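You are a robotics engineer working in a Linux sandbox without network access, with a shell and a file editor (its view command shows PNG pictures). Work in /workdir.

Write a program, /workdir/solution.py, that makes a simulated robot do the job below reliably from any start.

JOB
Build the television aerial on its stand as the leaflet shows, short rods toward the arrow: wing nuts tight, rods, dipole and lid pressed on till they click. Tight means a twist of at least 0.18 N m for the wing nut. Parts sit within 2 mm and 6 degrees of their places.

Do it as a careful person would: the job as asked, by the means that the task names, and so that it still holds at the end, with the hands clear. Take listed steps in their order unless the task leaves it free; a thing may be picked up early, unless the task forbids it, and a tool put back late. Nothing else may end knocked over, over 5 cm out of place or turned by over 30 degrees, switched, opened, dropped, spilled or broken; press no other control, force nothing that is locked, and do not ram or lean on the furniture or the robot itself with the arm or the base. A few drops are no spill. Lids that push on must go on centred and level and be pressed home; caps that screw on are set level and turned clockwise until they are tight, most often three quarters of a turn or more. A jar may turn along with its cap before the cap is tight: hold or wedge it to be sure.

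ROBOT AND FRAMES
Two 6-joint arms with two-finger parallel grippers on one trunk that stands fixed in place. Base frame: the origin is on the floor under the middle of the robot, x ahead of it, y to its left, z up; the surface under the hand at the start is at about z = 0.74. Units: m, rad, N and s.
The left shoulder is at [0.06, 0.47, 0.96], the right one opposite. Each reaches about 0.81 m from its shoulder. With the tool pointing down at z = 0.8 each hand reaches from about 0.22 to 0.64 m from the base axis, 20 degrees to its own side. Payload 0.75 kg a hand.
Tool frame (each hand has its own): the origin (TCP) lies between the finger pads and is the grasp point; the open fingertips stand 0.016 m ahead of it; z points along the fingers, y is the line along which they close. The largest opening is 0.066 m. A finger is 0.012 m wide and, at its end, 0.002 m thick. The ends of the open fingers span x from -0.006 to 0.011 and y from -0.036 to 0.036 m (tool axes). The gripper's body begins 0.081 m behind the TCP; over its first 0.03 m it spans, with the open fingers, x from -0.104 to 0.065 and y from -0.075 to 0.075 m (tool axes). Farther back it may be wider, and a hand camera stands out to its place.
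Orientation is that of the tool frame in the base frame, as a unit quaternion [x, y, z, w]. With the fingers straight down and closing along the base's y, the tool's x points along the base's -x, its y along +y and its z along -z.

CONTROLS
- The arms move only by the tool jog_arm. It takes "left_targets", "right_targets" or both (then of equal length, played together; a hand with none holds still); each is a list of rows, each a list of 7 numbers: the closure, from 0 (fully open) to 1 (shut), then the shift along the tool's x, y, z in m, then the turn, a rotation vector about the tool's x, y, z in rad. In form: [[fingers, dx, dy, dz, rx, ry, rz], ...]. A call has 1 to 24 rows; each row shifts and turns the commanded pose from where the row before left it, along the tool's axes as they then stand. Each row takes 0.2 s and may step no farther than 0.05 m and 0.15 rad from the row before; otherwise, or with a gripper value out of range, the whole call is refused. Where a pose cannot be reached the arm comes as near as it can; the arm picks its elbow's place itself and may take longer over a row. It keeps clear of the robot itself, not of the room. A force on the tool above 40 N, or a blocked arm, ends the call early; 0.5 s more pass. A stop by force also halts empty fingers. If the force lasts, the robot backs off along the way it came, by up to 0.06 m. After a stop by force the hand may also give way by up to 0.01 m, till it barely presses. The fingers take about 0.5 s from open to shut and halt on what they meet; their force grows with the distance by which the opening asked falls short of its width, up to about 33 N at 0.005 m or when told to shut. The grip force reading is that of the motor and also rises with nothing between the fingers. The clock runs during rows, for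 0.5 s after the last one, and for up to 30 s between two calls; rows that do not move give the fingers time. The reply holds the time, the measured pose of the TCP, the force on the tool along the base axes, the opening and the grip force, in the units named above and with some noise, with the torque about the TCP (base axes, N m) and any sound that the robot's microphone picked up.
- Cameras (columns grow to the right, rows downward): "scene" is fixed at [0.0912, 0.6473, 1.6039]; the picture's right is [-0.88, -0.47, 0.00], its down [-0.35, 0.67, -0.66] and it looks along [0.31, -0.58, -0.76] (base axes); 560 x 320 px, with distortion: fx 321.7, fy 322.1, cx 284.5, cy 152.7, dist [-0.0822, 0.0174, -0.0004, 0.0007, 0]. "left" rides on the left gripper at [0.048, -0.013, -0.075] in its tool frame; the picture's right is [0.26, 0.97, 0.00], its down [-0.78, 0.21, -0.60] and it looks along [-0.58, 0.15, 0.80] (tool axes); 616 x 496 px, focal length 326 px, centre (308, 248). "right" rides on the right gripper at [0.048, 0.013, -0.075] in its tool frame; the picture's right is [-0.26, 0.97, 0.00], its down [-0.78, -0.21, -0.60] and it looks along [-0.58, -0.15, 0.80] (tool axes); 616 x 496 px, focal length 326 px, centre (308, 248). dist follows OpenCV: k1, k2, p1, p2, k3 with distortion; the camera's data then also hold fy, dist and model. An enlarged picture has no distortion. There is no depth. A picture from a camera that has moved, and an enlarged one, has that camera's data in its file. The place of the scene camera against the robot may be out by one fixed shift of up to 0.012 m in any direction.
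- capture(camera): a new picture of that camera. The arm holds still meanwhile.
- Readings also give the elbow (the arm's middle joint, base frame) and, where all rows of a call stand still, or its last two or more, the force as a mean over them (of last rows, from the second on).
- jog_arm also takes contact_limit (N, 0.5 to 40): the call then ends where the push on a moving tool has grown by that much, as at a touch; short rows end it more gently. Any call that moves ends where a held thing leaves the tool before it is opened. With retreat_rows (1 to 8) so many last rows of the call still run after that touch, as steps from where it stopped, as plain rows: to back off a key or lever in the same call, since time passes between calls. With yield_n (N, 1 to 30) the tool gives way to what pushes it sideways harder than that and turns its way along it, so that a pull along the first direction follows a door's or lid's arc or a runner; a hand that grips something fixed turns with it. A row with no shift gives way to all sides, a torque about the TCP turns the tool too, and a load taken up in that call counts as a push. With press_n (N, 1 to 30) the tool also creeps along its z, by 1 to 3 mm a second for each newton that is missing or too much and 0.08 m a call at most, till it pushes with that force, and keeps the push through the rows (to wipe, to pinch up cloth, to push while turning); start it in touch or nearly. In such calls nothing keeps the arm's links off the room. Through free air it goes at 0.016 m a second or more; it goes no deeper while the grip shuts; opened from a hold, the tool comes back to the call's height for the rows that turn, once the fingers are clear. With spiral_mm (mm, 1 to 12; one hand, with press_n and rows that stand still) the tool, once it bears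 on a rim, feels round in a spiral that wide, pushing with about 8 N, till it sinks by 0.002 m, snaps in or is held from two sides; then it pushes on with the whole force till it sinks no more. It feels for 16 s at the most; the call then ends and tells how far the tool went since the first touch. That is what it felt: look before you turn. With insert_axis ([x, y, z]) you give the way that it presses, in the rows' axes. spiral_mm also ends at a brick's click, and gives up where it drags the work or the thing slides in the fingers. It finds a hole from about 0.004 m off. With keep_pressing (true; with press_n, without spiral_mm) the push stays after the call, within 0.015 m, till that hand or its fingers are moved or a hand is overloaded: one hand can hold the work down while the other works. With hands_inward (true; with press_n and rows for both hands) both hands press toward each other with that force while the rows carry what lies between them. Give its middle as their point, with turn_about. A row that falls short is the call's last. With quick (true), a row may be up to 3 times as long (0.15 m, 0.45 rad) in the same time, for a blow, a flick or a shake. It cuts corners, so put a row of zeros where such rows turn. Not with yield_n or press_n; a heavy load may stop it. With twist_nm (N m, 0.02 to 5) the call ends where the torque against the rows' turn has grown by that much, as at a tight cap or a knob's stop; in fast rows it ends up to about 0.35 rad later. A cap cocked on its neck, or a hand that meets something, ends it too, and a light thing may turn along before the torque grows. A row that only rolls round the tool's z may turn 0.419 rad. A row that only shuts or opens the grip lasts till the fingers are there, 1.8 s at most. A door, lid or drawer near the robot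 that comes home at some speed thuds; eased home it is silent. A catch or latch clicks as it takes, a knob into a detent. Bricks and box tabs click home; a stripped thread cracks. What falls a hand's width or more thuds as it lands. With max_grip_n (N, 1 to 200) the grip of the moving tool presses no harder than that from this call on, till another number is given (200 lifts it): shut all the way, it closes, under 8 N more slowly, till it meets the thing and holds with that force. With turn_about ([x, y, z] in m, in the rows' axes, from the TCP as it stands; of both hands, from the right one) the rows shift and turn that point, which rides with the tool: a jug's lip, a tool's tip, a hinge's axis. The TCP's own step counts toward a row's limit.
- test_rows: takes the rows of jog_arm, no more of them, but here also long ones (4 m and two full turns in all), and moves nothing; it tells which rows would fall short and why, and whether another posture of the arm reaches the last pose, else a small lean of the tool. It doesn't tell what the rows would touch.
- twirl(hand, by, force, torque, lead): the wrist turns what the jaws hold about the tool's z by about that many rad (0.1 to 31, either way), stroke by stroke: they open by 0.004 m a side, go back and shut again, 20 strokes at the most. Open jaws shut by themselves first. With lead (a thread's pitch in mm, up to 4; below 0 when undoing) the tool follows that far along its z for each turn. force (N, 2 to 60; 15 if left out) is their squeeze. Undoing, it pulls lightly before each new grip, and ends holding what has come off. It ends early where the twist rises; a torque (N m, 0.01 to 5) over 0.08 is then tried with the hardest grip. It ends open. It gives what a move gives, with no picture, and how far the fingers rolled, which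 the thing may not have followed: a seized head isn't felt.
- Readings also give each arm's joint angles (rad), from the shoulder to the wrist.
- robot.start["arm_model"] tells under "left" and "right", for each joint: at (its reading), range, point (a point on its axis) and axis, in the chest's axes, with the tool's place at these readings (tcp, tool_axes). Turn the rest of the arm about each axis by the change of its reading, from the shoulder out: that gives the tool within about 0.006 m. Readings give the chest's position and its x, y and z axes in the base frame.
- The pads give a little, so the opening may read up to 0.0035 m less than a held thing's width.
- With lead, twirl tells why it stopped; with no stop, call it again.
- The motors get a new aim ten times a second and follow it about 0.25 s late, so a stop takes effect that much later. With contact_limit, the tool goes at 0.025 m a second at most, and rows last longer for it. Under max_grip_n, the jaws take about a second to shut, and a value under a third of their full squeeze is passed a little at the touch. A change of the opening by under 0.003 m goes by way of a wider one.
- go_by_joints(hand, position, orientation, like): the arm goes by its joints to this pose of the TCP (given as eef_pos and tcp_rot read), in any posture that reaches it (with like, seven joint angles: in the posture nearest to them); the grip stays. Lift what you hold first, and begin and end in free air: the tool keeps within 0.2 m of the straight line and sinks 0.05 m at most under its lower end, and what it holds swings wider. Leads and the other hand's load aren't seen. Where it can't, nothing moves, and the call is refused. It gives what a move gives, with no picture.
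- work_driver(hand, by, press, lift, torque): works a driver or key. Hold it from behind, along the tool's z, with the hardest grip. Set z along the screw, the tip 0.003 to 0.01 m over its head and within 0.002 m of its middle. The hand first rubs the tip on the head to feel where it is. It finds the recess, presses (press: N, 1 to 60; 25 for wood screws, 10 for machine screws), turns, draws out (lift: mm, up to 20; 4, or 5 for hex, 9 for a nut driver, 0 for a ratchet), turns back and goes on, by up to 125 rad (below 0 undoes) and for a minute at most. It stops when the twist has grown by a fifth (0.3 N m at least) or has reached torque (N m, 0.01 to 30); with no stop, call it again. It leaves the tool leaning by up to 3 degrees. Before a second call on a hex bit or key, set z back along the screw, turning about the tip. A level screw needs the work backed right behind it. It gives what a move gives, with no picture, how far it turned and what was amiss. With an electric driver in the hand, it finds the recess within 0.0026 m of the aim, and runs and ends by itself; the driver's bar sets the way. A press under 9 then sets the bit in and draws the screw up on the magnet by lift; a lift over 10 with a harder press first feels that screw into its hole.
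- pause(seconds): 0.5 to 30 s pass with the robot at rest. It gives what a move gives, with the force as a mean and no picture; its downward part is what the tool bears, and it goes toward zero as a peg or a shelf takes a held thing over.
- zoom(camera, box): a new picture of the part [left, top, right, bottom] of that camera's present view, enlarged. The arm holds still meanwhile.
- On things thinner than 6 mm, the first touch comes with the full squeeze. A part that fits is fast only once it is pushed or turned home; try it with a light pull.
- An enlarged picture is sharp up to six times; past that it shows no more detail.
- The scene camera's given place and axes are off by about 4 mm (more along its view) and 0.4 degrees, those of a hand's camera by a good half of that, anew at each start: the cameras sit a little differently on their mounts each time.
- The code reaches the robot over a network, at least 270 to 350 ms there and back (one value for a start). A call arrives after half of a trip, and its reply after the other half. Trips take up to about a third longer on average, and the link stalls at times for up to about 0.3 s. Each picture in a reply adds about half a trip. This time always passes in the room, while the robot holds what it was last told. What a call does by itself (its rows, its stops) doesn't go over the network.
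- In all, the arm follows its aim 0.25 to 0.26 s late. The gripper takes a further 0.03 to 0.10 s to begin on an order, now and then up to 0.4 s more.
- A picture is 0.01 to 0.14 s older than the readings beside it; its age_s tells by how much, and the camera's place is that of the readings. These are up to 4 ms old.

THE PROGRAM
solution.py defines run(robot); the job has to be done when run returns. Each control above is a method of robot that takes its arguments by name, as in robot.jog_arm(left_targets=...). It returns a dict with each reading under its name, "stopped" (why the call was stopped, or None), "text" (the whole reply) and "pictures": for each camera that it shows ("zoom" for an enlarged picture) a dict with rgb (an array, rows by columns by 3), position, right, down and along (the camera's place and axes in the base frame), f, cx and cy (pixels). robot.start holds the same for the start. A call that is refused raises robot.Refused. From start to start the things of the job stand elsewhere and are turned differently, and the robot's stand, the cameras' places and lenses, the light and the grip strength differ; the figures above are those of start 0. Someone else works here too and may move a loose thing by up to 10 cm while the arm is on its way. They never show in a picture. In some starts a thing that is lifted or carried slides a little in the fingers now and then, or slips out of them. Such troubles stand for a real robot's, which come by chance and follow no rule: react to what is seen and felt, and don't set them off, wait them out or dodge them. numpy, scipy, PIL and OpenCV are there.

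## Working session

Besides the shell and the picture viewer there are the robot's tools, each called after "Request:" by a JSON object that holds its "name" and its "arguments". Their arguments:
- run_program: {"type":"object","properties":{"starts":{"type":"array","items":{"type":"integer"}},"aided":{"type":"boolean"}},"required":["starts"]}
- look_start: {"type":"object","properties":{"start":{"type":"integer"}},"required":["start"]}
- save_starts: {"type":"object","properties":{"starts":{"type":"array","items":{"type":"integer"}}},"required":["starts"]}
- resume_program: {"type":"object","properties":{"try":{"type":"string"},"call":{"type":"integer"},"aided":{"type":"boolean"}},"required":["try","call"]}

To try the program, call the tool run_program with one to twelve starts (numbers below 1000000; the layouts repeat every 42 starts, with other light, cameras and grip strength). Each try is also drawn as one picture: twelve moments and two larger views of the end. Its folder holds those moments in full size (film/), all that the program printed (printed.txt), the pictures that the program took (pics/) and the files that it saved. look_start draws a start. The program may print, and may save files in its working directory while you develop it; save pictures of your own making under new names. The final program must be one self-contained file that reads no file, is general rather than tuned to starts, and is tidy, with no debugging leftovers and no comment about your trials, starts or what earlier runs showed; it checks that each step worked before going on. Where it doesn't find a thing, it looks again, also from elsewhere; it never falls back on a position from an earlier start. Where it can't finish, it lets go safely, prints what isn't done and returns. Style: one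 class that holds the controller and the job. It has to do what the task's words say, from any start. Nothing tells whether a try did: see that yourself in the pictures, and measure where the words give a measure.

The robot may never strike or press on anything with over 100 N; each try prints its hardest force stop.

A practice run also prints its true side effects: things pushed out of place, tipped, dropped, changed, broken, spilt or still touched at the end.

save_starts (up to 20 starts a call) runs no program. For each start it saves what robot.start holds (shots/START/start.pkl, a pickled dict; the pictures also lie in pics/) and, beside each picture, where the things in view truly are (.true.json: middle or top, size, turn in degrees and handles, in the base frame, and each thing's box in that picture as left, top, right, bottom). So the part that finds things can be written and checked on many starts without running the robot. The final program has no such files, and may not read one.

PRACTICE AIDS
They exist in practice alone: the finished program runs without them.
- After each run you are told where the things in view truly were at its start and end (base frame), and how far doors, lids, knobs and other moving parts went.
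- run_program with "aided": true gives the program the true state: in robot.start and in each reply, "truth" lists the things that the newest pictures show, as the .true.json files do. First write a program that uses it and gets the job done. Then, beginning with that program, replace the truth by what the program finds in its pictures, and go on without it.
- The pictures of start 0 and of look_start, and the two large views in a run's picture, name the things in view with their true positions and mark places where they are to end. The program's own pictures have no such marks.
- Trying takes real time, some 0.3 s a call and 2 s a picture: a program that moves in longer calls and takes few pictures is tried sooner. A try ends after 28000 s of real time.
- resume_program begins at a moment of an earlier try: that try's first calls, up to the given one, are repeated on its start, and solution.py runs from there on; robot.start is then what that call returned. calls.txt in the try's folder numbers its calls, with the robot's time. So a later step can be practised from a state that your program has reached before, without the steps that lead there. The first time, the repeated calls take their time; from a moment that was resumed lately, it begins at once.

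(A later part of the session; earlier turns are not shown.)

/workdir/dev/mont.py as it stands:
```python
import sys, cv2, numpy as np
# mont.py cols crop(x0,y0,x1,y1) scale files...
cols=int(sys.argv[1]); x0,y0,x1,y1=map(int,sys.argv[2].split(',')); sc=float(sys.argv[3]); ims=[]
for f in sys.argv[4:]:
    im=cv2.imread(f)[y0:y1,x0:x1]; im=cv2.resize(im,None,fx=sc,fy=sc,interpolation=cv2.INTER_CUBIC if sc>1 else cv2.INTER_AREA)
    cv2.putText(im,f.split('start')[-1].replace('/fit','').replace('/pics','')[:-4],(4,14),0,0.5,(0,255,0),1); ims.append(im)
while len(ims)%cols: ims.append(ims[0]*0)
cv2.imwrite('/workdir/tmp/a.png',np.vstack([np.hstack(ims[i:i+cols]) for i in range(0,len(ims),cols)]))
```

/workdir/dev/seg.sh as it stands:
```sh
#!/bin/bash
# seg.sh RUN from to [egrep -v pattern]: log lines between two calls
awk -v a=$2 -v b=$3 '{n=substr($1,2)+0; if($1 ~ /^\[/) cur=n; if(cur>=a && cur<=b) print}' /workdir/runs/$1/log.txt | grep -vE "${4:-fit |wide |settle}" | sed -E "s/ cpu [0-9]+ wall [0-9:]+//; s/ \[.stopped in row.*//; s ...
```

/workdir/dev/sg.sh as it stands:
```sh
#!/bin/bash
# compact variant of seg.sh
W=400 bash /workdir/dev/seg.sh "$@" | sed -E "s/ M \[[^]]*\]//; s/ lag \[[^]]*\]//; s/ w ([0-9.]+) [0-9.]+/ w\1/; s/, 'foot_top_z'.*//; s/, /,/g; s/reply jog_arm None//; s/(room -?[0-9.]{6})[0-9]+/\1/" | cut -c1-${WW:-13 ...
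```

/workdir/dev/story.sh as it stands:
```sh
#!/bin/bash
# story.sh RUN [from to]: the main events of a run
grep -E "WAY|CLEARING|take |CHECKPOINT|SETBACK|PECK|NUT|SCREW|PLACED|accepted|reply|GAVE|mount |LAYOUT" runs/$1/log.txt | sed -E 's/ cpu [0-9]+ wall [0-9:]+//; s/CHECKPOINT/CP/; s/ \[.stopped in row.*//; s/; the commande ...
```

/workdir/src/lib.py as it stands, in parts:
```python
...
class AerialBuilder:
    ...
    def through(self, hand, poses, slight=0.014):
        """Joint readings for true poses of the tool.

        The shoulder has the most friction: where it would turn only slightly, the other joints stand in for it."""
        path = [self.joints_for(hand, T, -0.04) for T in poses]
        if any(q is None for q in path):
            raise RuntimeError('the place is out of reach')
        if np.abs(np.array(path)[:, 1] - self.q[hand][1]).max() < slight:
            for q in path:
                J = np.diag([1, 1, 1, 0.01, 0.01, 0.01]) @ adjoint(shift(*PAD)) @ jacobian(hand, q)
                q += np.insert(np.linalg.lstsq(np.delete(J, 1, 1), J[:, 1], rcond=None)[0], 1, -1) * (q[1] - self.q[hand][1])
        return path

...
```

View /workdir/tmp/a.png

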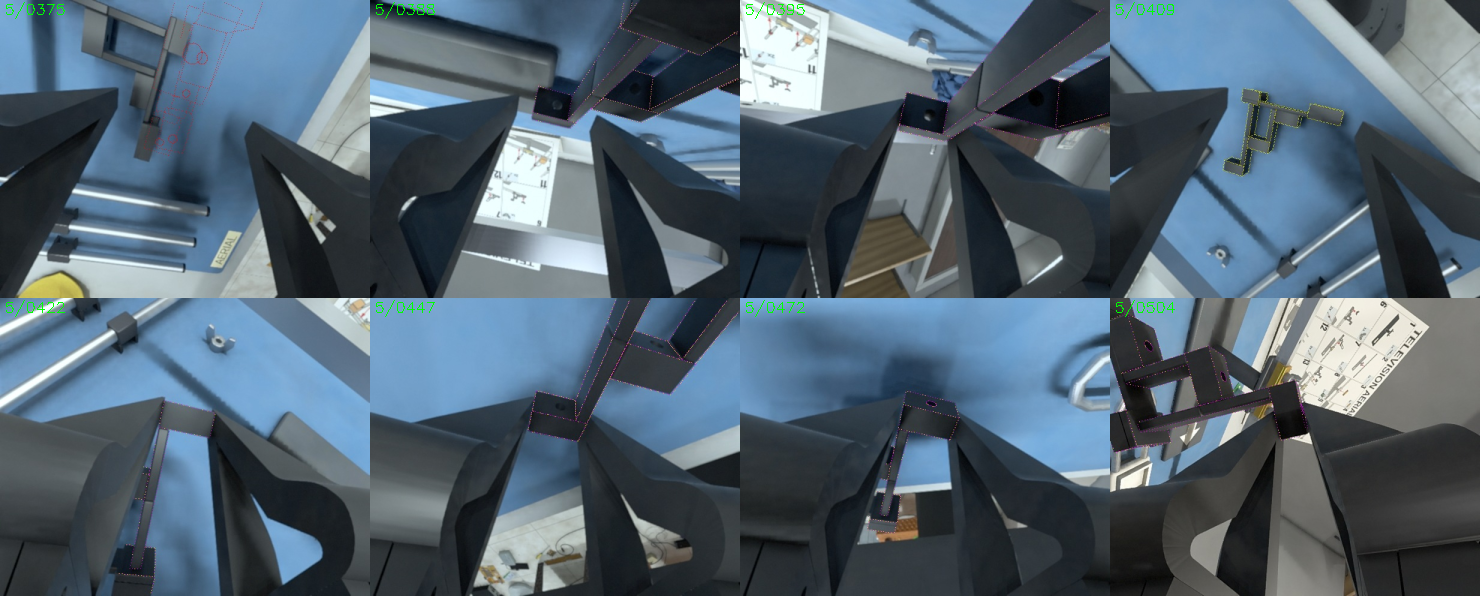

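```bash
cd /workdir; grep -E "travel .* spare -" runs/036_start5/log.txt | awk '{n=substr($1,2)+0} n<376' | head; grep -E "fit bracket" runs/036_start5/log.txt | head -8 | cut -c1-110;  WW=170 bash dev/sg.sh 036_start5 43 145 "spot|TRUTH|fit|wide|settle|lower|doubt" | head -40; ls runs/036_start5/film | tr '\n' ' '
```

```text
[52] travel left 63 spare -0.2 25 [12. 20.]
[72] travel right 43 spare -0.0 25 [15. 22.]
[147] travel left 26 spare -0.0 25 [15. 17.]
[43]   fit bracket ok score 0.43 odd 0.0 share 0.76 away [-0.2 -0.  -0.4 -0.1  0.  -0. ]
[43]   fit bracket ok score 0.42 odd 1.7 share 1.00 away [-1.4  1.6  0.1 -0.   0.1  0.2]
[43]   fit bracket ok score 0.39 odd 4.2 share 1.00 away [ 0.3 -0.6  2.5 -0.4 -0.4 -0.2]
[43]   fit bracket ok score 0.41 odd 0.5 share 1.00 away [-0.3  0.   0.   0.   0.2  0. ]
[43]   fit bracket ok score 0.47 odd 2.1 share 1.00 away [-0.2  0.8 -1.   0.2  0.2  0.1]
[375]   fit bracket BAD score 0.02 odd 0.5 share 1.00 away [-0.2  0.8  0.  -0.3 -0.2 -0. ]
[383]   fit bracket ok score 0.31 odd 1.5 share 0.90 away [ 0.7  3.4  1.   3.  -0.3  0. ]
[383]   fit bracket ok score 0.33 odd 3.4 share 1.00 away [-1.3 -0.3 -1.1 -0.4  0.4  0.8]
[43] accepted bracket 1.06 [352.9 229.1 747.] yaw -90.0 up [0.2 0.5] 4 low 746
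[43] LAYOUT [] 
 lid [398.5 -504. 739.5] yaw 30.4 up [-0. 0.3] 
 stand [458.5 14.9 746.7] yaw -89.7 up [0.4 -0.1] 
 red 1 [315.9 -470.7 740.2] yaw -2.3 up [0. 0.6] 
 red 2 [575.8 -403.2 747.3] yaw -93.5 up [0. 0.] 
 yellow 1 [552.9 -265.7 748.] yaw 96.9 up [-0.2 -0.4] 
 yellow 2 [520.7 -356.1 747.7] yaw 90.4 up [0.2 0.2] 
 clamp [539.9 95. 747.9] yaw 103.0 up [-0.3 -0.2] 
 green 1 [529.8 -166.5 746.7] yaw 11.2 up [0.7 0.8] 
 balun [574.3 -61.9 748.3] yaw -33.7 up [-0. -0.] 
 reflector 1 [442. 340.4 746.8] yaw -88.4 up [0.5 -0.1] 
 reflector 2 [442. 387.3 746.9] yaw -89.0 up [0.2 -0.1] 
 reflector 3 [442.2 434.1 746.6] yaw -88.6 up [0.1 -0.1] 
 boom [284.2 24.6 747.8] yaw -89.8 up [-0.2 -0.] 
 nut 1 [510.4 279. 746.4] yaw 92.4 up [1.6 0.2] 
 nut 2 [370.5 49.6 746.9] yaw 38.4 up [0.2 0.1] 
 nut 3 [540. 461.5 745.6] yaw 4.7 up [-2.1 1.7] 
 dipole [354.6 -129.5 747.6] yaw 0.3 up [-0.6 -0.1] 
 green 2 [315. -341.6 745.3] yaw -78.2 up [0.6 0.6] 
 bracket [352.9 229.4 747.] yaw -90.0 up [0.1 0.4]
[43] CHECKPOINT survey t 143.3
[43] WAY boom left 1.1 direct (0,0)
[43] CLEARING clamp left (0,0)
[43] travel left 18 spare 0.0 1 [19. 30.]
[45] take clamp left change [0.3 -0.8 -0.1 0.5 -0.1 -0.2] opening 0.036 lean 24
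[50] grasp error [-1. 0.3 -0.4 0.2 -0.4 0.3]
[51] gripped F [-7.8,4.4,1.5] w0.0216 tool [539.4 102.2 765.7]
[52] travel left 63 spare -0.2 25 [12. 20.]
[61] WAY boom left 1.1 direct (0,0)
[61] CLEARING green 1 right (0,0)
[61] travel left 31 spare 0.0 1 [16. 30.]
[63] travel right 30 spare 0.0 0 [30. 30.]
[66] take green 1 right change [2.1 0.1 0.5 0.2 -0.5 -2.3] opening 0.028 lean 1
[70] grasp error [-1.2 -1.8 3.6 -0.2 0.3 0.2]
[71] gripped F [2.7,2.1,1.1] w0.0126 tool [531. -171.1 773.2]
[72] travel right 43 spare -0.0 25 [15. 22.]
[80] WAY boom left 1.1 direct (0,0)
[80] travel right 19 spare 0.0 0 [25. 30.]
[81] travel left 31 spare 0.0 0 [30. 30.]
00_0s.png 01_57s.png 02_209s.png 03_323s.png 04_434s.png 05_675s.png 06_777s.png 07_1082s.png 08_1345s.png 09_1661s.png 10_2276s.png 11_2501s.png 
```

```bash
cd /workdir; rm -f tmp/a.png; python3 -c "
from PIL import Image; print(Image.open('runs/036_start5/film/02_209s.png').size)"; python3 dev/mont.py 3 0,0,560,320 0.85 runs/036_start5/film/0[1-6]*.png; grep -E "TRUTH" runs/036_start5/log.txt | awk '{n=substr($1,2)+0} n<376' | grep -c bracket; WW=170 bash dev/sg.sh 036_start5 81 190 "spot|TRUTH|fit|wide|settle|lower|doubt" | grep -E "travel|take|WAY|mount"
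```

```text
(640, 400)
0
[81] travel left 31 spare 0.0 0 [30. 30.]
[84] take boom left change [-1.8 -2.6 -1.1 -0.5 -0.2 0.] opening 0.029 lean 16
[90] mount boom left cost 0.9 ['stand']
[90] travel left 47 spare 0.0 5 [9. 26.]
[93] travel left 13 spare 0.0 2 [24. 26.]
[95] travel left 13 spare 0.0 2 [24. 26.]
[139] WAY clamp left 0.8 direct (0,0)
[139] travel left 23 spare 0.0 2 [23. 21.]
[141] take clamp left change [0.3 2.7 -1. 3.8 0.4 0.1] opening 0.036 lean 16
[147] mount clamp left cost 0.4 ['boom','stand']
[147] travel left 26 spare -0.0 25 [15. 17.]
[150] travel left 6 spare 0.0 2 [16. 18.]
[183] WAY nut 2 right 1.1 direct (0,0)
[183] travel left 31 spare 0.0 0 [21. 30.]
[185] travel right 34 spare 0.0 1 [30. 27.]
[188] take nut 2 right change [1.9 0.3 0.6 0. -0.1 -0.3] opening 0.029 lean 24
```

View /workdir/tmp/a.png

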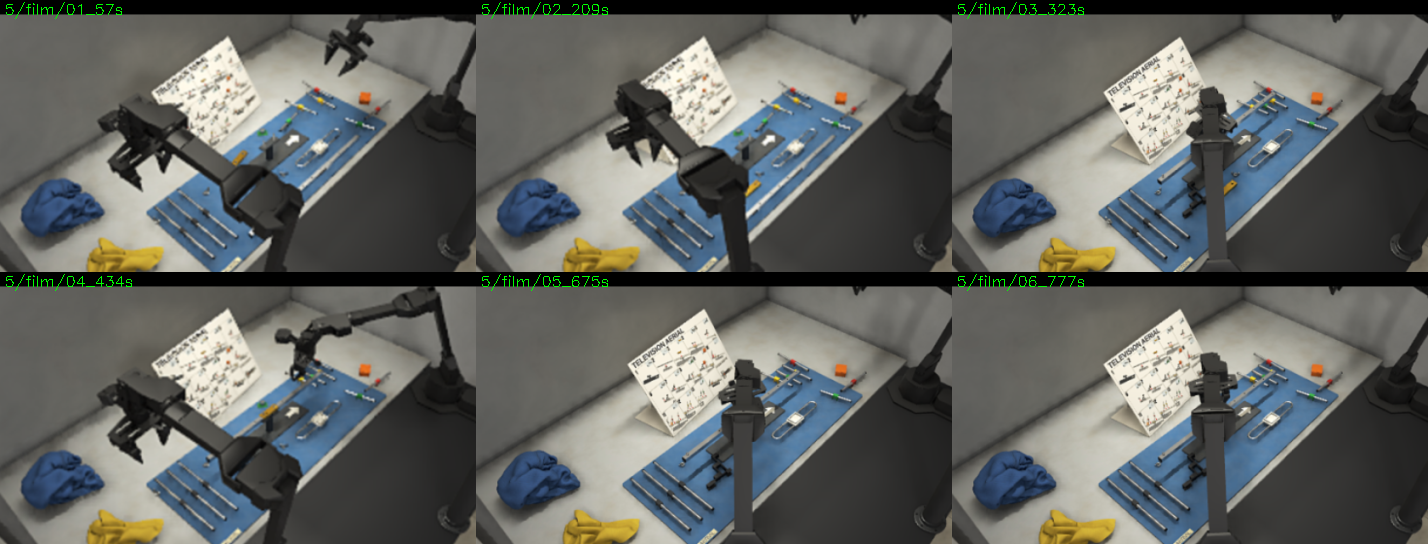

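```bash
cd /workdir; for r in 7 9 10 15 19; do echo == $r; W=110 bash dev/story.sh 036_start$r | grep -E "SETBACK|GAVE|CP done|heard|CLEARING|staged|stopped in" | sed -E 's/RuntimeError//; s/reply jog_arm None//; s/reply jog_arm stopped in row//; s/, the force on the tool.*//' | awk '{printf "%s | ", $0}' | sed -E "s/ +/ /g; s/CP done //g; s/SETBACK/!/g; s/heard: //g; s/[\"']//g; s/ \(0, 0\)//g; s/CLEARING/CL/g; s/ t [0-9.]+//g" | cut -c1-1500; echo; done
```

```text
== 7
[121] boom | [211] clamp | [272] 11 (left hand): the held thing left the tool | [283] 7 (left hand): the torque grew by the amount asked | [291] nut 2 | [458] 11 (left hand): the held thing left the tool | [463] 11 (left hand): the torque grew by the amount asked | [471] nut 1 | [503] bracket | [503] WAY nut 3 left 8.9 staged (0, 8) | [514] ! (the fingers have missed the nut 3) | [527] WAY nut 3 left 9.0 staged (0, 8) | [608] 11 (left hand): the held thing left the tool | [610] 11 (left hand): the held thing left the tool | [618] 10 (left hand): the torque grew by the amount asked | [626] nut 3 | [671] [snap] | [678] ! (the dipole has not stayed on its seat) | [687] [snap] | [689] 7 (left hand): the held thing left the tool [pop, stopped in r | [689] ! (the hand was stopped on its way) | [697] WAY dipole left 10.4 staged | [709] ! (the fingers have missed the dipole) | [784] WAY dipole left 10.7 staged | [786] ! (there is no way to take the dipole) | [786] GAVE UP dipole | [822] [snap] | [831] reflector 2 | [856] [snap] | [865] reflector 1 | [865] ! (there is no way to take the reflector 3) | [878] ! (there is no way to take the reflector 3) | [928] ! (there is no way to take the reflector 3) | [969] ! (there is no way to take the reflector 3) | [969] GAVE UP reflector | [976] WAY red 1 right 3.6 staged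 | [1021] [snap] | [1029] red 1 | [1056] [snap] | [1066] red 2 | [1086] [snap] | [1093] yellow 2 | [1113] [snap] | [1118] [pop] | [1123] ! (the yellow 1 has not stayed on its s

== 9
[93] boom | [133] clamp | [183] 2 (right hand): the held thing left the tool | [219] 8 (right hand): the torque grew by the amount asked | [226] nut 1 | [298] 11 (left hand): the held thing left the tool | [310] 6 (left hand): the torque grew by the amount asked | [318] nut 2 | [318] CL nut 3 left (12, 0) | [366] bracket | [437] 11 (left hand): the torque grew by the amount asked | [444] nut 3 | [474] [snap] | [476] [pop] | [481] ! (the dipole has not stayed on its seat) | [489] [snap] | [491] [pop] | [502] [snap] | [511] dipole | [511] WAY balun right 3.9 staged | [600] balun | [600] WAY lid right 3.6 staged | [645] [snap, pop] | [824] ! (the lid does not go on) | [827] ! (the hand was stopped on its way) | [831] 8 (left hand): the force on the tool passed its limit at 40 N (the readi | [868] [pop] | [876] [snap] | [887] lid | [905] [snap] | [915] reflector 2 | [938] [snap] | [948] reflector 3 | [1010] [pop] | [1145] ! (the reflector 1 does not go on) | [1168] ! (the fingers have missed the reflector 1) | [1182] ! (the fingers have missed the reflector 1) | [1358] ! (the reflector 1 does not go on) | [1360] GAVE UP reflector | [1370] WAY red 1 right 6.8 staged | 

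== 10
[121] CL clamp left | [184] boom | [195] 9 (left hand): the held thing left the tool | [195] ! (the hand was stopped on its way) | [321] clamp | [372] ! (the place is out of reach) | [386] ! (the nut 1 has not stayed on its seat) | [414] ! (there is no way to take the nut 2) | [426] ! (there is no way to take the nut 1) | [426] GAVE UP nut | [442] ! (there is no way to take the nut 1) | [454] ! (there is no way to take the nut 1) | [480] ! (there is no way to take the nut 2) | [492] ! (there is no way to take the nut 1) | [492] GAVE UP nut | [539] bracket | [539] WAY nut 1 left 11.6 staged (0, -16) | [550] [thud] | [551] ! (the fingers have missed the nut 1) | [624] ! (the hand was stopped on its way) | [654] ! (the place is out of reach) | [723] ! (the boom is not where it was) | [723] GAVE UP nut | [778] [snap] | [780] [pop] | [785] ! (the dipole has not stayed on its seat) | [815] [snap] | [822] [thud] | [826] dipole | [826] WAY balun right 4.1 staged | [904] balun | [904] WAY lid right 6.3 staged | [909] WAY lid right 7.1 staged | [911] WAY lid right 5.8 staged | [918] 1 (right hand): the force on the tool passed its limit at 40 N (the read | [919] ! (the lid has slipped out) | [933] WAY lid right 4.1 staged | [971] [pop] | [972] [snap] | [973] [snap] | [976] [pop] | [984] [pop] | [987] [snap] | [989] [snap, pop] | [1022] [pop, snap] | [1033] lid | [1048] ! (the bracket is not where it was) | 

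== 15
[98] boom | [157] clamp | [207] 6 (left hand): the held thing left the tool | [211] 11 (left hand): the held thing left the tool | [214] 11 (left hand): the held thing left the tool | [230] 11 (left hand): the held thing left the tool | [233] 11 (left hand): the torque grew by the amount asked | [240] 11 (left hand): the torque grew by the amount asked | [242] 5 (left hand): the torque grew by the amount asked | [260] 11 (left hand): the torque grew by the amount asked | [261] 1 (left hand): the held thing left the tool | [278] 4 (left hand): the torque grew by the amount asked | [285] nut 3 | [340] 9 (right hand): the held thing left the tool | [364] 8 (right hand): the torque grew by the amount asked | [372] nut 2 | [411] bracket | [411] WAY nut 1 left 6.9 staged (-12, 0) | [473] ! (the boom is not where it was) | [490] ! (the nut 1 has not stayed on its seat) | [579] ! (the hand was stopped on its way) | [661] WAY nut 1 right 13.8 staged (24, 0) | [661] ! (the place is out of reach) | [661] GAVE UP nut | [689] [snap] | [699] dipole | [699] WAY balun right 4.1 staged | [714] ! (the fingers have missed the balun) | [720] WAY balun right 5.0 staged | [765] ! (the balun has not stayed on its seat) | [772] ! (the place is out of reach) | [805] balun | [805] WAY lid right 11.3 staged | [816] ! (no free way for the hand) | [818] ! (no free way for the hand) | [820] ! (no free way for the hand) | [823] 4 (right hand): the arm was blocked | [823] ! (the hand was stopped on its way)

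== 19
[39] CL green 2 right | [59] CL nut 1 left | [77] CL nut 2 left | [143] boom | [180] clamp | [228] 2 (left hand): the held thing left the tool | [262] 6 (left hand): the torque grew by the amount asked | [271] nut 1 | [332] 11 (left hand): the held thing left the tool | [346] 7 (left hand): the torque grew by the amount asked | [353] nut 2 | [387] bracket | [458] 11 (left hand): the torque grew by the amount asked | [459] 2 (left hand): the held thing left the tool | [467] nut 3 | [502] [snap] | [511] dipole | [511] WAY balun right 5.9 staged | [561] balun | [561] WAY lid right 8.0 staged | [603] [pop] | [611] [snap] | [615] [snap, pop] | [616] [snap] | [620] [pop] | [623] ! (the lid has not stayed on its seat) | [724] [pop] | [813] ! (the lid does not go on) | [839] ! (the dipole is not where it was) | [853] ! (the dipole is not where it was) | [853] GAVE UP lid | [891] [snap] | [900] reflector 2 | [943] [snap] | [952] reflector 3 | [975] [snap] | [984] reflector 1 | [984] WAY red 2 right 6.7 staged | [1031] [snap] | [1040] red 2 | [1107] ! (the place is out of reach) | [1113] ! (the red 1 is not to be seen in the fingers) | [1115] ! (the red 1 is not to be seen in the fingers) | [1117] ! (the red 1 is not to be seen in the fingers) | [1117] GAVE UP red | [1119] ! (the red 1 is not to be seen in the fingers) | [1121] ! (the red 1 is not to be seen in the fingers) | [1121] ! StopIteration() Traceback (most recent call last): | [1121] ! StopIteration() Traceback (most recent c
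```

```bash
cd /workdir; WW=150 bash dev/sg.sh 036_start10 184 196 "spot|TRUTH|fit|wide|settle|lower|doubt" | head; WW=150 bash dev/sg.sh 036_start10 321 415 "spot|fit|wide|settle|lower|doubt|travel" | head -40; grep -E "^(37[0-2]) " runs/036_start10/trace.txt | cut -c1-150;  grep -E "^(28[1-3]) " runs/036_start5/trace.txt | cut -c1-150; grep -n "LOWEST" src/a_base.py | head -2
```

```text
[184] CHECKPOINT done boom t 587.7
[184] WAY clamp left 2.5 direct (0,0)
[184] travel left 31 spare 0.0 2 [23. 30.]
[187] take clamp left change [0.4 -1.3 2. -1.7 -1.7 -0.8] opening 0.036 lean 32
[192] grasp error [0.8 1.4 -2.6 -0.1 0.3 -0.]
[193] gripped F [-2.4,0.4,4.0] w0.0217 tool [393.4 80.3 766.8]
[194] mount clamp left cost 1.1 ['boom','stand']
[194] vantages [(0.34,[0.0,0.0,0.0]),(0.45,[30.0,-0.0,0.0]),(0.49,[30.0,-0.0,25.0]),(0.55,[30.0,30.0,0.0])] plain 0.34
[194] travel left 33 spare 0.0 3 [11. 17.]
[195] reply jog_arm stopped in row 9 (left hand): the held thing left the tool
[321] TRUTH {'boom clamp',[0.512,0.021,0.844],-90.0,0
[321] CHECKPOINT done clamp t 789.9
[321] WAY nut 1 left 3.9 direct (0,0)
[323] take nut 1 left change [0.5 -0.5 0.3 0.4 0.4 0.1] opening 0.029 lean 32
[327] grasp error [-0.9 -0.9 -0.6 0. -0.2 0.2]
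[328] gripped F [-0.6,0.6,1.1] w0.0141 tool [612. 196.9 761.9]
[329] mount nut 1 left cost 0.8 ['boom','stand','clamp']
[329] vantages [(0.42,[-26.0,15.0,0.0]),(0.44,[-41.0,-11.0,0.0]),(0.49,[26.0,-15.0,0.0]),(0.53,[-41.0,-11.0,25.0])] plain 0.7
[335] CHECKPOINT hover nut 1 t 826.0
[343] PECK nut 1 [-0.01 5.] [-1. 4.9 1.1 0.5 -0.4 -0.] False None
[344] TRUTH {'wing nut',[0.513,-0.008,0.868],150.0,2
[355] PECK nut 1 [0. 0.] [-1.1 -0.1 0.6 -0.8 0.1 0.1] False 1.0
[356] TRUTH {'wing nut',[0.516,-0.005,0.867],155.0,10
[361]  ['left hand out of reach,approached as far as the arm can: row 2 (row 2: joint 6 at its end (1 is at the shoulder); short by 0.001 m and 0.07 r
[362]  ['left hand out of reach,approached as far as the arm can: row 1 (row 1: joint 6 at its end (1 is at the shoulder); short by 0.002 m and 0.07 r
[365] RESYNC left [0.04 -0.02 0.03 -0.09 0.01 0.32]
[366]  ['left hand out of reach,approached as far as the arm can: row 1 (row 1: joint 6 at its end (1 is at the shoulder); short by 0.007 m and 0.035 
[369] PECK nut 1 [0. 0.] [0.1 0.5 -0.2 -15.1 -3.7 0.3] False 3.2
[370] TRUTH {'wing nut',[0.513,-0.007,0.868],151.0,12
[372] SETBACK RuntimeError('the place is out of reach') 
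[373] SCREW nut 1 right cost 3.4 room 5.2 lean 25
[379] NUT nut 1 None False
[380] TRUTH {'aerial stand',[0.512,0.012,0.803],-90.0,0
[380] TRUTH {'wing nut',[0.287,0.152,0.752],177.0,41
[380] TRUTH {'wing nut',[0.519,-0.048,0.762],-105.0,90
[382] NUT nut 1 None False
[383] TRUTH {'aerial stand',[0.512,0.012,0.803],-90.0,0
[383] TRUTH {'wing nut',[0.287,0.152,0.752],177.0,41
[383] TRUTH {'wing nut',[0.519,-0.048,0.762],-105.0,90
[385] NUT nut 1 None False
[386] TRUTH {'aerial stand',[0.512,0.012,0.803],-90.0,0
[386] TRUTH {'wing nut',[0.287,0.152,0.752],177.0,41
[386] TRUTH {'wing nut',[0.519,-0.048,0.762],-105.0,90
[386] SETBACK RuntimeError('the nut 1 has not stayed on its seat') 
[396] accepted nut 1 0.67 [285.6 153.2 740.4] yaw 1.8 up [-5.8 -1.3] 1 low 740
[400] WAY nut 1 left 2.6 direct (0,0)
[414] SETBACK RuntimeError('there is no way to take the nut 2') 
370 capture {'camera': 'scene'} None
371 jog_arm {'left_targets': 2} 868.8 [0.5083, 0.006, 0.8698] [0.85, 0.801, 0.0, 1.061, -0.223, 0.761, -3.047] [2.9, -1.9, 4.0] [0.12, -0.01, 0.0] 0.0
372 jog_arm {'left_targets': 1} 870.2 [0.5056, 0.0049, 0.869] [0.852, 0.801, 0.0, 1.061, -0.208, 0.764, -3.047] [-2.1, 1.8, -0.1] [-0.06, -0.11, -0.02
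281 capture {'camera': 'left'} None None None None None None
282 jog_arm {'left_targets': 10, 'quick': True} 638.1 [0.4689, 0.0234, 0.9062] [0.806, 0.909, 0.0, 0.642, 0.073, 1.428, 2.723] [-8.8, 9.0, -1.4] [-0.0
283 capture {'camera': 'left'} None None None None None None
138:LOWEST = np.array([-3.0, -1.75, 0.40, -3.0, 0.25, -2.98])
177:    return (q >= LOWEST + margin).all() and (q <= HIGHEST - margin).all()
```

```bash
cd /workdir; WW=150 bash dev/sg.sh 036_start15 411 492 "spot|fit|wide|settle|doubt|travel" | head -48
```

```text
[411] TRUTH {'reflector bracket',[0.528,0.202,0.884],-100.0,0
[411] CHECKPOINT done bracket t 878.5
[411] WAY nut 1 left 6.9 staged (-12,0)
[414] take nut 1 left change [0.7 0.1 -0. 0.1 -0.5 1.2] opening 0.046 lean 2
[418] grasp error [0.3 -0.9 1.5 0.1 -0.1 -0.1]
[419] gripped F [-9.0,3.2,0.9] w0.0301 tool [587.4 255.6 767.5]
[430] WAY nut 1 left 0.0 direct (0,0)
[432] take nut 1 left change [-0.1 -0.2 0.1 0.4 -0.1 1.3] opening 0.029 lean 0
[438] grasp error [-0.1 -1.1 -0.3 0. -0.2 0.2]
[439] gripped F [-2.2,3.9,1.6] w0.0139 tool [269.2 187.4 764.7]
[440] mount nut 1 left cost 0.0 ['boom','bracket']
[440] vantages [(0.41,[0.0,0.0,0.0]),(0.53,[-18.0,-39.0,25.0]),(0.54,[0.0,0.0,25.0]),(0.54,[-28.0,-10.0,0.0])] plain 0.41
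[445] CHECKPOINT hover nut 1 t 962.6
[450] lower [0.1 -1. 2.4 0.3 -0.3 0.2] F [-2.2,1.1,0.7] w0.0139 tool [527. 244.8 877.5]
[451] lower [-0.7 0.1 1.8 0.7 -0.3 0.] F [-1.4,1.0,7.0] w0.0139 tool [528.1 244.2 876.9]
[452] lower [-0.8 0.4 1.6 0.8 -0.3 -0.1] F [-5.7,3.4,6.1] w0.0139 tool [528.3 244. 876.8]
[453] lower [-0.9 0.7 1.7 0.8 -0.4 -0.1] F [-3.9,3.0,9.2] w0.0139 tool [528.5 243.8 876.8]
[453] PECK nut 1 [-0.02 5.] [-0.9 5.7 1.7 0.8 -0.4 -0.1] False None
[454] TRUTH {'wing nut',[0.494,0.01,0.859],70.0,0
[454] TRUTH {'wing nut',[0.537,0.24,0.869],20.0,1
[454] TRUTH {'wing nut',[0.486,-0.04,0.859],-102.0,0
[463] lower [-1.4 -1.2 -0.7 0.3 -0.3 0.1] F [-5.0,6.1,5.9] w0.0139 tool [526.6 250.1 874.2]
[464] lower [-1.6 -1. -0.7 0.5 -0.4 -0.] F [-3.7,4.7,8.9] w0.0139 tool [526.8 250.1 874.2]
[464] PECK nut 1 [0. 0.] [-1.6 -1. -0.7 0.5 -0.4 -0.] False 3.0
[465] TRUTH {'wing nut',[0.494,0.009,0.859],70.0,0
[465] TRUTH {'wing nut',[0.535,0.247,0.866],25.0,0
[465] TRUTH {'wing nut',[0.485,-0.04,0.859],-102.0,0
[468] CHECKPOINT set nut 1 t 990.5
[468] SCREW nut 1 left cost 0.4 room 2.9 lean 5
[470] NUT nut 1 None False
[471] TRUTH {'aerial stand',[0.488,-0.025,0.803],-100.0,0
[471] TRUTH {'wing nut',[0.494,0.009,0.859],70.0,0
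[471] TRUTH {'wing nut',[0.541,0.234,0.858],0.0,90
[471] TRUTH {'wing nut',[0.486,-0.04,0.859],-103.0,0
[473] SETBACK RuntimeError('the boom is not where it was') 
[479] SCREW nut 1 left cost 0.4 room 2.6 lean 0
[483] NUT nut 1 None False
[484] TRUTH {'aerial stand',[0.488,-0.025,0.803],-100.0,0
[484] TRUTH {'wing nut',[0.494,0.009,0.859],70.0,0
[484] TRUTH {'wing nut',[0.541,0.234,0.858],0.0,90
[484] TRUTH {'wing nut',[0.486,-0.04,0.859],-103.0,0
[486] NUT nut 1 None False
[487] TRUTH {'aerial stand',[0.488,-0.025,0.803],-100.0,0
[487] TRUTH {'wing nut',[0.494,0.009,0.859],70.0,0
[487] TRUTH {'wing nut',[0.541,0.234,0.858],0.0,90
[487] TRUTH {'wing nut',[0.486,-0.04,0.859],-103.0,0
[489] NUT nut 1 None False
[490] TRUTH {'aerial stand',[0.488,-0.025,0.803],-100.0,0
```

```bash
cd /workdir; WW=140 bash dev/sg.sh 036_start2 142 290 "spot|fit|wide|settle|doubt|travel|lower|vant|0.859" | grep -E "PECK|TRUTH.*nut|mount|gripped" | head -24; WW=140 bash dev/sg.sh 036_start2 1005 1245 "spot|fit|wide|settle|travel|lower|vant|push" | grep -E "PECK|mount|gripped|lean|WAY" | head -18;  WW=140 bash dev/sg.sh 036_start9 948 1146 "spot|fit|wide|settle|travel|lower|vant|push" | grep -E "PECK|mount|gripped|lean|WAY|TRUTH.*0.9[23]" | head -12
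```

```text
[156] gripped F [-4.9,1.0,1.0] w0.0137 tool [579.4 334.6 764.9]
[157] mount nut 3 left cost 0.0 ['boom','stand','clamp']
[171] PECK nut 3 [0. 5.] [0. 3.3 -0.7 0.2 -0.5 0.1] False None
[172] TRUTH {'wing nut',[0.46,0.1,0.865],106.0,0
[181] PECK nut 3 [0. 0.] [0.9 -0.2 2.6 0. -0.4 0.1] False -3.2
[191] PECK nut 3 [0. 0.] [-0. -1.3 2.1 0.3 -0.2 0.1] False -3.0
[202] PECK nut 3 [0. -1.2] [-0.5 -0.8 2.4 -0.2 -1.2 0.] False -3.1
[203] TRUTH {'wing nut',[0.464,0.1,0.868],110.0,2
[212] PECK nut 3 [0. 1.2] [0. 2.4 -1. -0.7 0.1 -0.1] False -0.3
[213] TRUTH {'wing nut',[0.46,0.1,0.865],109.0,0
[224] PECK nut 3 [-1.2 0.] [-1.9 -1.2 3.1 0.3 1.1 -0.2] False -3.1
[235] PECK nut 3 [1.2 0.] [1.2 -1.5 3. -0.2 0. 0.] False -3.3
[246] PECK nut 3 [-1.2 -1.2] [-0.3 1.8 -1. -0.4 -1.1 0.3] False 0.0
[247] TRUTH {'wing nut',[0.46,0.1,0.865],111.0,0
[257] PECK nut 3 [1.2 1.2] [0.5 0.5 2.6 0.5 0.6 -0.3] False -2.9
[258] TRUTH {'wing nut',[0.463,0.101,0.868],110.0,1
[270] PECK nut 3 [1.2 -1.2] [0.2 -1.1 2.1 -1.2 -0.9 -0.1] False -2.7
[282] PECK nut 3 [-1.2 1.2] [-1.6 0.7 2.3 -0.8 -0.2 0.2] False -3.0
[1005] WAY reflector 2 left 2.5 direct (0,0)
[1008] take reflector 2 left change [0.7 1. 0.9 -0.3 0.4 0.1] opening 0.024 lean 15
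[1013] gripped F [3.0,1.5,6.6] w0.0085 tool [489.1 533.1 773.6]
[1014] mount reflector 2 left cost 0.2 ['bracket','boom','nut 1']
[1018] doubt [0.2 0.2 0.3 0.6 0.5 0.2] lean 14 room 0.0063 in hand [0.1 2.2 -0.3 4.1 -1.5 -1.5]
[1038] PECK reflector 2 [0. 0.] [0.1 -1.9 -8.5 -2. 0.5 0.4] False None
[1062] PECK reflector 2 [0. 0.] [0.1 -0.5 -4.7 -1.8 -0.5 0.9] False 0.3
[1085] PECK reflector 2 [-1.2 0.] [-0.5 1.4 -4. -6.7 1.7 0.9] False 1.5
[1111] PECK reflector 2 [1.2 0.] [1.6 0.7 -5.8 -0.8 -1. 1.5] False 2.7
[1132] PECK reflector 2 [0. -1.2] [-1.7 0.2 -2.3 -4.6 1.9 0.6] False 2.1
[1151] PECK reflector 2 [0. 1.2] [0.2 1.9 -3.5 -1.6 -0.5 0.3] False 3.2
[1175] PECK reflector 2 [-2.4 0.] [-1.6 0.6 -1.7 -6.6 2.4 0.8] False 3.8
[1196] PECK reflector 2 [2.4 0.] [0.7 -0.3 -0.5 -5.8 -0.3 0.9] False 4.4
[1212] WAY reflector 2 left 2.5 direct (0,0)
[1214] take reflector 2 left change [1.2 -1.5 -0.4 0.4 -0.4 1.7] opening 0.024 lean 15
[1220] gripped F [3.1,-1.2,6.2] w0.0086 tool [277.4 13.6 773.8]
[1221] mount reflector 2 left cost 0.2 ['bracket','boom','nut 1']
[1227] doubt [0.2 0.2 0.3 0.5 0.5 0.3] lean 16 room 0.0018 in hand [-0.7 1.1 2.8 -2.7 0. -0.5]
[948] WAY reflector 1 left 2.8 direct (0,0)
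[951] take reflector 1 left change [0.5 0.3 -0. -0.2 0.5 -0.2] opening 0.024 lean 16
[956] gripped F [-3.9,1.7,2.5] w0.0086 tool [422.2 337.9 776.3]
[957] mount reflector 1 left cost 0.2 ['bracket','reflector 3','reflector 2','balun']
[967] doubt [0.3 0.8 0.6 0.5 0.7 0.2] lean 16 room 0.0088 in hand [-1.1 1.1 -0.4 -0.8 1.4 -0.4]
[984] PECK reflector 1 [0. 0.] [2.7 4.4 -12.7 1.6 -1.6 0.2] False None
[985] TRUTH {'reflector rod',[0.456,0.197,0.937],-92.0,30
[1007] PECK reflector 1 [0. 0.] [6.6 5.1 -13.1 3.2 -2. 0.4] False 1.5
[1030] PECK reflector 1 [-1.2 0.] [2.9 3.5 -12.9 1.7 -2.6 0.3] False 0.6
[1051] PECK reflector 1 [1.2 0.] [5. -0.4 -14.1 0.2 -1.8 0.3] False 1.7
[1076] PECK reflector 1 [0. -1.2] [1.6 1.8 -13.3 1.2 -2.4 -0.2] False 1.5
[1097] PECK reflector 1 [0. 1.2] [1.3 3.6 -13.3 1.6 -2.4 0.3] False 1.6
```

```bash
cd /workdir; grep -E "^ +(reflector|stand|bracket)" runs/036_start7/log.txt; WW=140 bash dev/sg.sh 036_start7 865 880 "spot|fit|wide|settle|travel|lower|vant|push" | grep -E "accepted|TRUTH" | head -4; WW=140 bash dev/sg.sh 036_start1 597 900 "spot|fit|wide|settle|travel|lower|vant|push|doubt|grasp" | grep -E "accepted|WAY|take|gripped|SETB" | sed -E 's/change \[[^]]*\]//; s/F \[[^]]*\]//' | head -32
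```

```text
    stand [504.5  83.8 747.7] yaw -90.6 up [-0.2 -0. ] 
    reflector 1 [487.9 403.3 744.4] yaw -89.4 up [ 0.1 -0.1] 
    reflector 2 [485.7 490.4 744.6] yaw -89.0 up [-0.1  0.1] 
    reflector 3 [594.4 216.6 746.3] yaw -173.3 up [ 0.2 -0.4] 
    bracket [398.9 286.4 748.1] yaw -89.5 up [-0.  -0.2] 
[865] TRUTH {'reflector rod',[0.518,0.309,0.866],-92.0,0
[865] TRUTH {'reflector rod',[0.517,0.285,0.9],-92.0,0
[870] accepted reflector 3 0.55 [596.4 215.3 745.1] yaw 0.3 up [-4.8 1.4] 1 low 744
[630] accepted nut 3 0.34 [307.2 424.5 735.5] yaw 116.4 up [12. 6.9] 4 low 734
[630] WAY nut 3 left 3.7 staged (0,0)
[640] accepted nut 3 0.33 [306.9 414.9 742.] yaw 99.5 up [17.3 2.9] 1 low 740
[640] WAY nut 3 left 0.4 direct (0,0)
[683] accepted nut 3 0.32 [305.9 426.5 748.9] yaw 88.1 up [-5.3 -11.8] 5 low 747
[683] WAY nut 3 left 0.3 direct (0,0)
[700] accepted nut 3 0.36 [310.7 428.3 745.4] yaw 62.9 up [-6.6 4.8] 2 low 744
[700] WAY nut 3 left 0.5 direct (0,0)
[711] accepted nut 3 0.47 [315.8 427.5 753.7] yaw -94.9 up [-57.2 0.8] 3 low 747
[711] WAY nut 3 left 11.9 staged (0,0)
[722] accepted nut 3 0.37 [316.1 427. 754.7] yaw -101.2 up [-57.3 0.2] 3 low 748
[722] WAY nut 3 left 9.5 staged (0,0)
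[764] accepted nut 3 0.4 [306.3 425.4 738.7] yaw 113.5 up [11.5 5.7] 4 low 737
[764] WAY nut 3 left 3.6 staged (0,0)
[775] accepted nut 3 0.39 [297.9 428.6 748.6] yaw 87.6 up [56.3 0.2] 3 low 742
[775] WAY nut 3 left 6.9 staged (0,0)
[786] accepted nut 3 0.32 [306.8 426.7 741.1] yaw 106.1 up [-4. -1.7] 2 low 741
[786] WAY nut 3 left 0.3 direct (0,0)
[828] accepted nut 3 0.31 [316.3 426.9 747.2] yaw -93.5 up [-55.7 0.7] 4 low 740
[828] WAY nut 3 left 8.2 staged (0,0)
[832] take nut 3 left  opening 0.046 lean 2
[832] WAY nut 3 left 8.5 staged (0,0)
[842] accepted nut 3 0.34 [309.1 414.5 749.2] yaw 82.2 up [-0.1 5.1] 2 low 749
[842] WAY nut 3 left 0.2 direct (0,0)
[844] take nut 3 left  opening 0.029 lean 21
[844] WAY nut 3 left 0.8 direct (0,0)
[885] accepted nut 3 0.3 [307.3 426.8 742.3] yaw 90.2 up [17.1 1.1] 5 low 740
[885] WAY nut 3 left 0.3 direct (0,0)
[896] accepted nut 3 0.39 [315.6 427.1 755.1] yaw -104.5 up [-57.3 0.6] 3 low 748
[896] WAY nut 3 left 10.5 staged (0,-8)
```

```bash
cd /workdir; cat src/e_spot.py
```

```text
# ---------------------------------------------------------------- telling the parts in a picture
def rest_poses(kind):
    """The ways in which a part can lie on a level surface (z = 0), upright first."""
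    poses = [grounded(kind, np.eye(3))]
    for R in {'stand': (), 'boom': (), 'dipole': (ry(1.5), rx(3.1))}.get(kind, (rx(1.5), rx(-1.5), ry(1.5), ry(-1.5), ry(0.8), ry(-0.8), rx(3.1))):
        T = resting(kind, R)
        twins = [T[2, :3]] + [T[2, :3] * [-1, -1, 1]] * (kind != 'bracket')
        if T[2] @ np.append(np.array(MIDDLES[kind]) * MM, 1) < 0.03 and all(U[2, :3] @ up < 0.98 for U in poses for up in twins):
            poses.append(T)
    return poses


def mark(colour, size, count=1, point=None):
    """How a part catches the eye: by a patch of that colour and size (mm), at its middle or at a point."""
    return Rec(colour=colour, size=size * MM, count=count, point=point)


MARKS = {'stand': mark('white', 30, point=(122, 0, 8.5)), 'dipole': mark('white', 45), 'lid': mark('orange', 45), 'clamp': mark('brass', 30),
         'boom': mark('long', 15), 'balun': mark('green', 30), **{colour: mark(colour, 17, 2) for colour in ('red', 'yellow', 'green')},
         'bracket': mark('black', 35), 'reflector': mark('black', 17, 3), 'nut': mark('busy', 18, 3)}
FAMILIES = [('lid',), ('dipole', 'stand'), ('red',), ('yellow', 'clamp'), ('green', 'balun'), ('reflector', 'bracket'), ('boom',), ('nut',)]
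SURVEY = ((0.4, 0.05), (0.57, 0.1), (0.38, 0.28), (0.58, 0.32), (0.4, 0.52), (0.6, 0.52))
TELLING = {**SHAPES, 'boom': assemble(boom_shape(0.05))}
BOOM_TWINS = [(0, 0), (55, 0), (-55, 0), (0, np.pi), (26, np.pi), (55, np.pi), (-55, np.pi)]
RESTS = {kind: rest_poses(kind) for kind in MARKS}
HUES = {'red': (-20, 11), 'orange': (11, 33), 'yellow': (31, 68), 'green': (80, 165), 'blue': (192, 232)}


@cached(18)
def colour_map(view, colour):
    """From 0 to 1, how far each pixel is of a colour, or busy with corners."""
    hue, saturation, value = cv2.split(cv2.cvtColor(view.rgb.astype(np.float32) / 255, cv2.COLOR_RGB2HSV))
    if colour == 'busy':
        level = np.sqrt(np.maximum(cv2.cornerMinEigenVal(cv2.GaussianBlur(value, (0, 0), 0.7), 7), 0)) / 0.05
    elif colour == 'silver':
        level = cv2.dilate(np.minimum((value - 0.35) / 0.15, (0.4 - saturation) / 0.1), np.ones((3, 3), np.uint8))
    elif colour == 'brass':
        level = np.maximum(colour_map(view, 'yellow'), (view.rgb[..., 0] - 175.0) / 30)
    elif colour == 'white':
        level = np.minimum((value - 0.45) / 0.35, (0.4 - saturation) / 0.15)
    elif colour == 'black':
        level = np.minimum((0.66 - value) / 0.18, np.where(np.abs(hue - 212) < 25, (0.3 - saturation) / 0.1, (0.16 - saturation * value) / 0.06))
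    else:
        low, high = HUES[colour]
        level = np.minimum((saturation - 0.2) / 0.15, (value - 0.1) / 0.1) * ((hue - low) % 360 < high - low)
    return level.clip(0, 1).astype(np.float32)


def silhouette(view, bodies, grow=2):
    """Which pixels some shapes cover."""
    mask = np.zeros(view.rgb.shape[:2], np.uint8)
    for shape, C in bodies:
        for solid in shape.solids:
            corners = move(C, solid.corners)
            if corners[:, 2].max() > 0.01:
                corners[:, 2] = np.maximum(corners[:, 2], 0.01)
                cv2.fillConvexPoly(mask, cv2.convexHull(np.rint(project(view, corners)).astype(np.int32)), 1)
    return cv2.dilate(mask, np.ones((2 * grow + 1,) * 2, np.uint8)) > 0


def on_plane(view, camera, uv, height):
    """Where the rays through pixels meet a level plane."""
    rays = np.c_[(np.reshape(uv, (-1, 2)) - view.c) / view.f, np.ones(np.size(uv) // 2)] @ camera[:3, :3].T
    return camera[:3, 3] + rays * (height - camera[2, 3]) / np.minimum(rays[:, 2:], -0.05)


def mat_view(view, C):
    """A view that shows only the mat, which lies about at C, in white; or None."""
    blue = (colour_map(view, 'blue') > 0.5) & ~silhouette(view, view.fingers)
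    rows, columns = np.nonzero(cv2.morphologyEx(blue.astype(np.uint8), cv2.MORPH_OPEN, np.ones((3, 3), np.uint8)))
    uv = np.c_[columns, rows]
    uv = uv[(np.abs(on_plane(view, inv(C), uv, 0)[:, :2]) < MAT_SIZE / 2 + 0.05).all(1)]
    if len(uv) < 3000:
        return None
    image = cv2.fillConvexPoly(np.zeros(view.rgb.shape, np.uint8), cv2.convexHull(uv.astype(np.int32)), (255, 255, 255))
    return Rec(**{**vars(view), 'rgb': image})


def within_reach(points):
    return (points[:, 0] > 0.2) & (np.min([np.linalg.norm(points[:, :2] - SHOULDER[hand][:2], axis=1) for hand in HANDS], 0) < 0.8)


def patches(view, camera, kind, free):
    """The clearest patches like a part's mark in the free area of a picture: strength, place in the picture and on the table."""
    mark = MARKS[kind]
    if mark.colour == 'long':
        lines = cv2.createLineSegmentDetector().detect(cv2.cvtColor(view.rgb, cv2.COLOR_RGB2GRAY))[0]
        lines = np.zeros((0, 2, 2)) if lines is None else lines.reshape(-1, 2, 2).clip(0, view.size - 1)
        found = [(norm(b - a) / 300, (a + b) / 2) for a, b in lines if free[tuple(((a + b) / 2).astype(int)[::-1])]]
    else:
        sigma, level = 0.3 * mark.size * view.f / (camera[2, 3] - MAT), colour_map(view, mark.colour)
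        around = cv2.blur(level * np.maximum(free, np.float32(0.3)), (int(8 * sigma) | 1,) * 2)
        found = peaks(cv2.GaussianBlur(level * free, (0, 0), sigma) - around, 60)
    spots = [Rec(value=value, view=view, uv=uv, place=on_plane(view, camera, uv, MAT + 0.015)[0]) for value, uv in found if value > 0.15]
    return [spot for k, spot in enumerate(spots)
            if within_reach(spot.place[None])[0] and all(norm(spot.place - other.place) > 0.015 for other in spots[:k])]


def bearings(view, camera, uv, radius, free):
    """The three directions on the table in which most edges run around a pixel."""
    (x0, y0), (x1, y1) = np.maximum(uv - radius, 0).astype(int), (uv + radius + 1).astype(int)
    gx, gy = [g[y0:y1, x0:x1].sum(2) * free[y0:y1, x0:x1] for g in slopes(view, 1.5)]
    sizes = np.hypot(gx, gy)
    votes = np.bincount((np.arctan2(gx, -gy) / DEG % 180).astype(int).ravel() % 180, (sizes / (sizes + 30)).ravel() ** 2, 180)
    votes = np.convolve(np.tile(votes, 3), [1, 2, 3, 4, 3, 2, 1], 'same')[170:370].astype(np.float32)
    angles = [(k - 9.5) * DEG for _, (k, _) in peaks(cv2.dilate(votes[None], np.ones((1, 1))), 12) if 10 <= k < 190][:3]
    ways = [np.diff(on_plane(view, camera, [uv, uv + [np.cos(a), np.sin(a)]], MAT), axis=0)[0] for a in angles]
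    return [math.atan2(y, x) for x, y, _ in ways]


def guesses(spot, camera, kind, free):
    """The poses worth trying for a part at a spot."""
    mark, view = MARKS[kind], spot.view
    yaws = bearings(view, camera, spot.uv, (0.012 if kind == 'boom' else 0.055) * view.f / (camera[2, 3] - MAT), free)
    yaws = np.arange(6) * np.pi / 12 if kind == 'nut' else yaws[:1 if kind == 'boom' else 3]
    poses = []
    for rest in RESTS[kind]:
        point = move(rest, np.array(mark.point or MIDDLES[kind]) * MM)
        place = on_plane(view, camera, spot.uv, MAT + point[2])[0]
        quarters = (0, 2) if kind == 'boom' else (0, 1) if tilt(rest) < 0.1 and kind not in ('stand', 'bracket') else range(4)
        poses += [frame(rz(yaw + k * np.pi / 2), place) @ shift(x) @ shift(*-point) @ rest
                  for yaw in yaws for k in quarters for x in (np.arange(-0.28, 0.29, 0.025) if kind == 'boom' else (0,))]
    return poses


def likeness(view, kind, C):
    """From 0 to 1, how well the colours of a picture agree with a part at C."""
    colour, solids = MARKS[kind].colour, SHAPES[kind].solids
    area = lambda chosen, grow=0: silhouette(view, [(Rec(solids=chosen), C)], grow) & view.free
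    body, tubes = (solids[:3], solids[3:]) if kind in ROD_LENGTHS else (solids, [])
    inside, around = area(body), area(body, 8) & ~area(body, 3)
    if inside.sum() < 10 or around.sum() < 10:
        return 0.5
    if colour in ('white', 'long', 'busy'):
        agreement = [2 - 2.2 * sum(colour_map(view, hue)[inside].mean() for hue in HUES)]
    else:
        contrast = colour_map(view, colour)[inside].mean() - colour_map(view, 'yellow' if colour == 'brass' else colour)[around].mean()
        agreement = [(3 if kind == 'balun' else 2.2) * contrast]
    agreement += [2.5 * colour_map(view, 'silver')[mask].mean() - 0.3 for mask in (area([tube]) for tube in tubes) if mask.sum() > 30]
    return float(np.clip(min(agreement), 0, 1))


def lying_doubt(kind, T, sideways):
    """The covariance of a part that lies about at T, give or take some mm sideways. A small foot may lean on the mat's edge."""
    A, leaning = adjoint(frame(T[:3, :3])), 9 if kind in SMALL or kind in ROD_LENGTHS else 3
    return A @ np.diag(spread(sideways, sideways, 5, leaning, leaning, 5) ** 2) @ A.T


def matches(view, camera, kind, poses, blockers):
    """The poses (base frame) of the best upright and the best other fit of a part near any of the given ones;
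    for the boom, also those in which its row of holes looks alike."""
    eye, shape, ranked = inv(camera), TELLING[kind], []
    point, shrink = np.array(MARKS[kind].point or MIDDLES[kind]) * MM, 2 if kind in ('nut', 'boom') else 3
    cells = int(np.ceil((0.008 + 0.35 * MARKS[kind].size) * view.f / (camera[2, 3] - MAT) / shrink))
    for T in poses:
        for value, cell in peaks(slide(view, shape, eye @ T, cells, shrink), 1):
            middle = move(T, point)
            moved = on_plane(view, camera, project(view, move(eye, middle)) + (cell - cells) * shrink, middle[2])[0] - middle
            ranked.append((value, shift(*moved) @ T))
    ranked = [T for _, T in sorted(ranked, key=lambda item: -item[0])]
    best = []
    for starts in ([T for T in ranked if tilt(T) < 0.1], [T for T in ranked if tilt(T) >= 0.1]):
        fits = []
        for T in starts[:4]:
            found = fit(view, shape, eye @ T, eye @ T, lying_doubt(kind, T, 8), 7, overlapping(view, shape, eye @ T, blockers))
            if found and found.score > 0.2:
                fits.append((found.score * likeness(view, kind, found.C) - 0.004 * found.odd, camera @ found.C))
        best += sorted(fits, key=lambda item: -item[0])[:1]
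    poses = [T for value, T in best if value > max(0.18, 0.85 * best[0][0])]
    return [T @ frame(rz(a), (x * MM, 0, 0)) for T in poses for x, a in (BOOM_TWINS if kind == 'boom' else [(0, 0)])]
```

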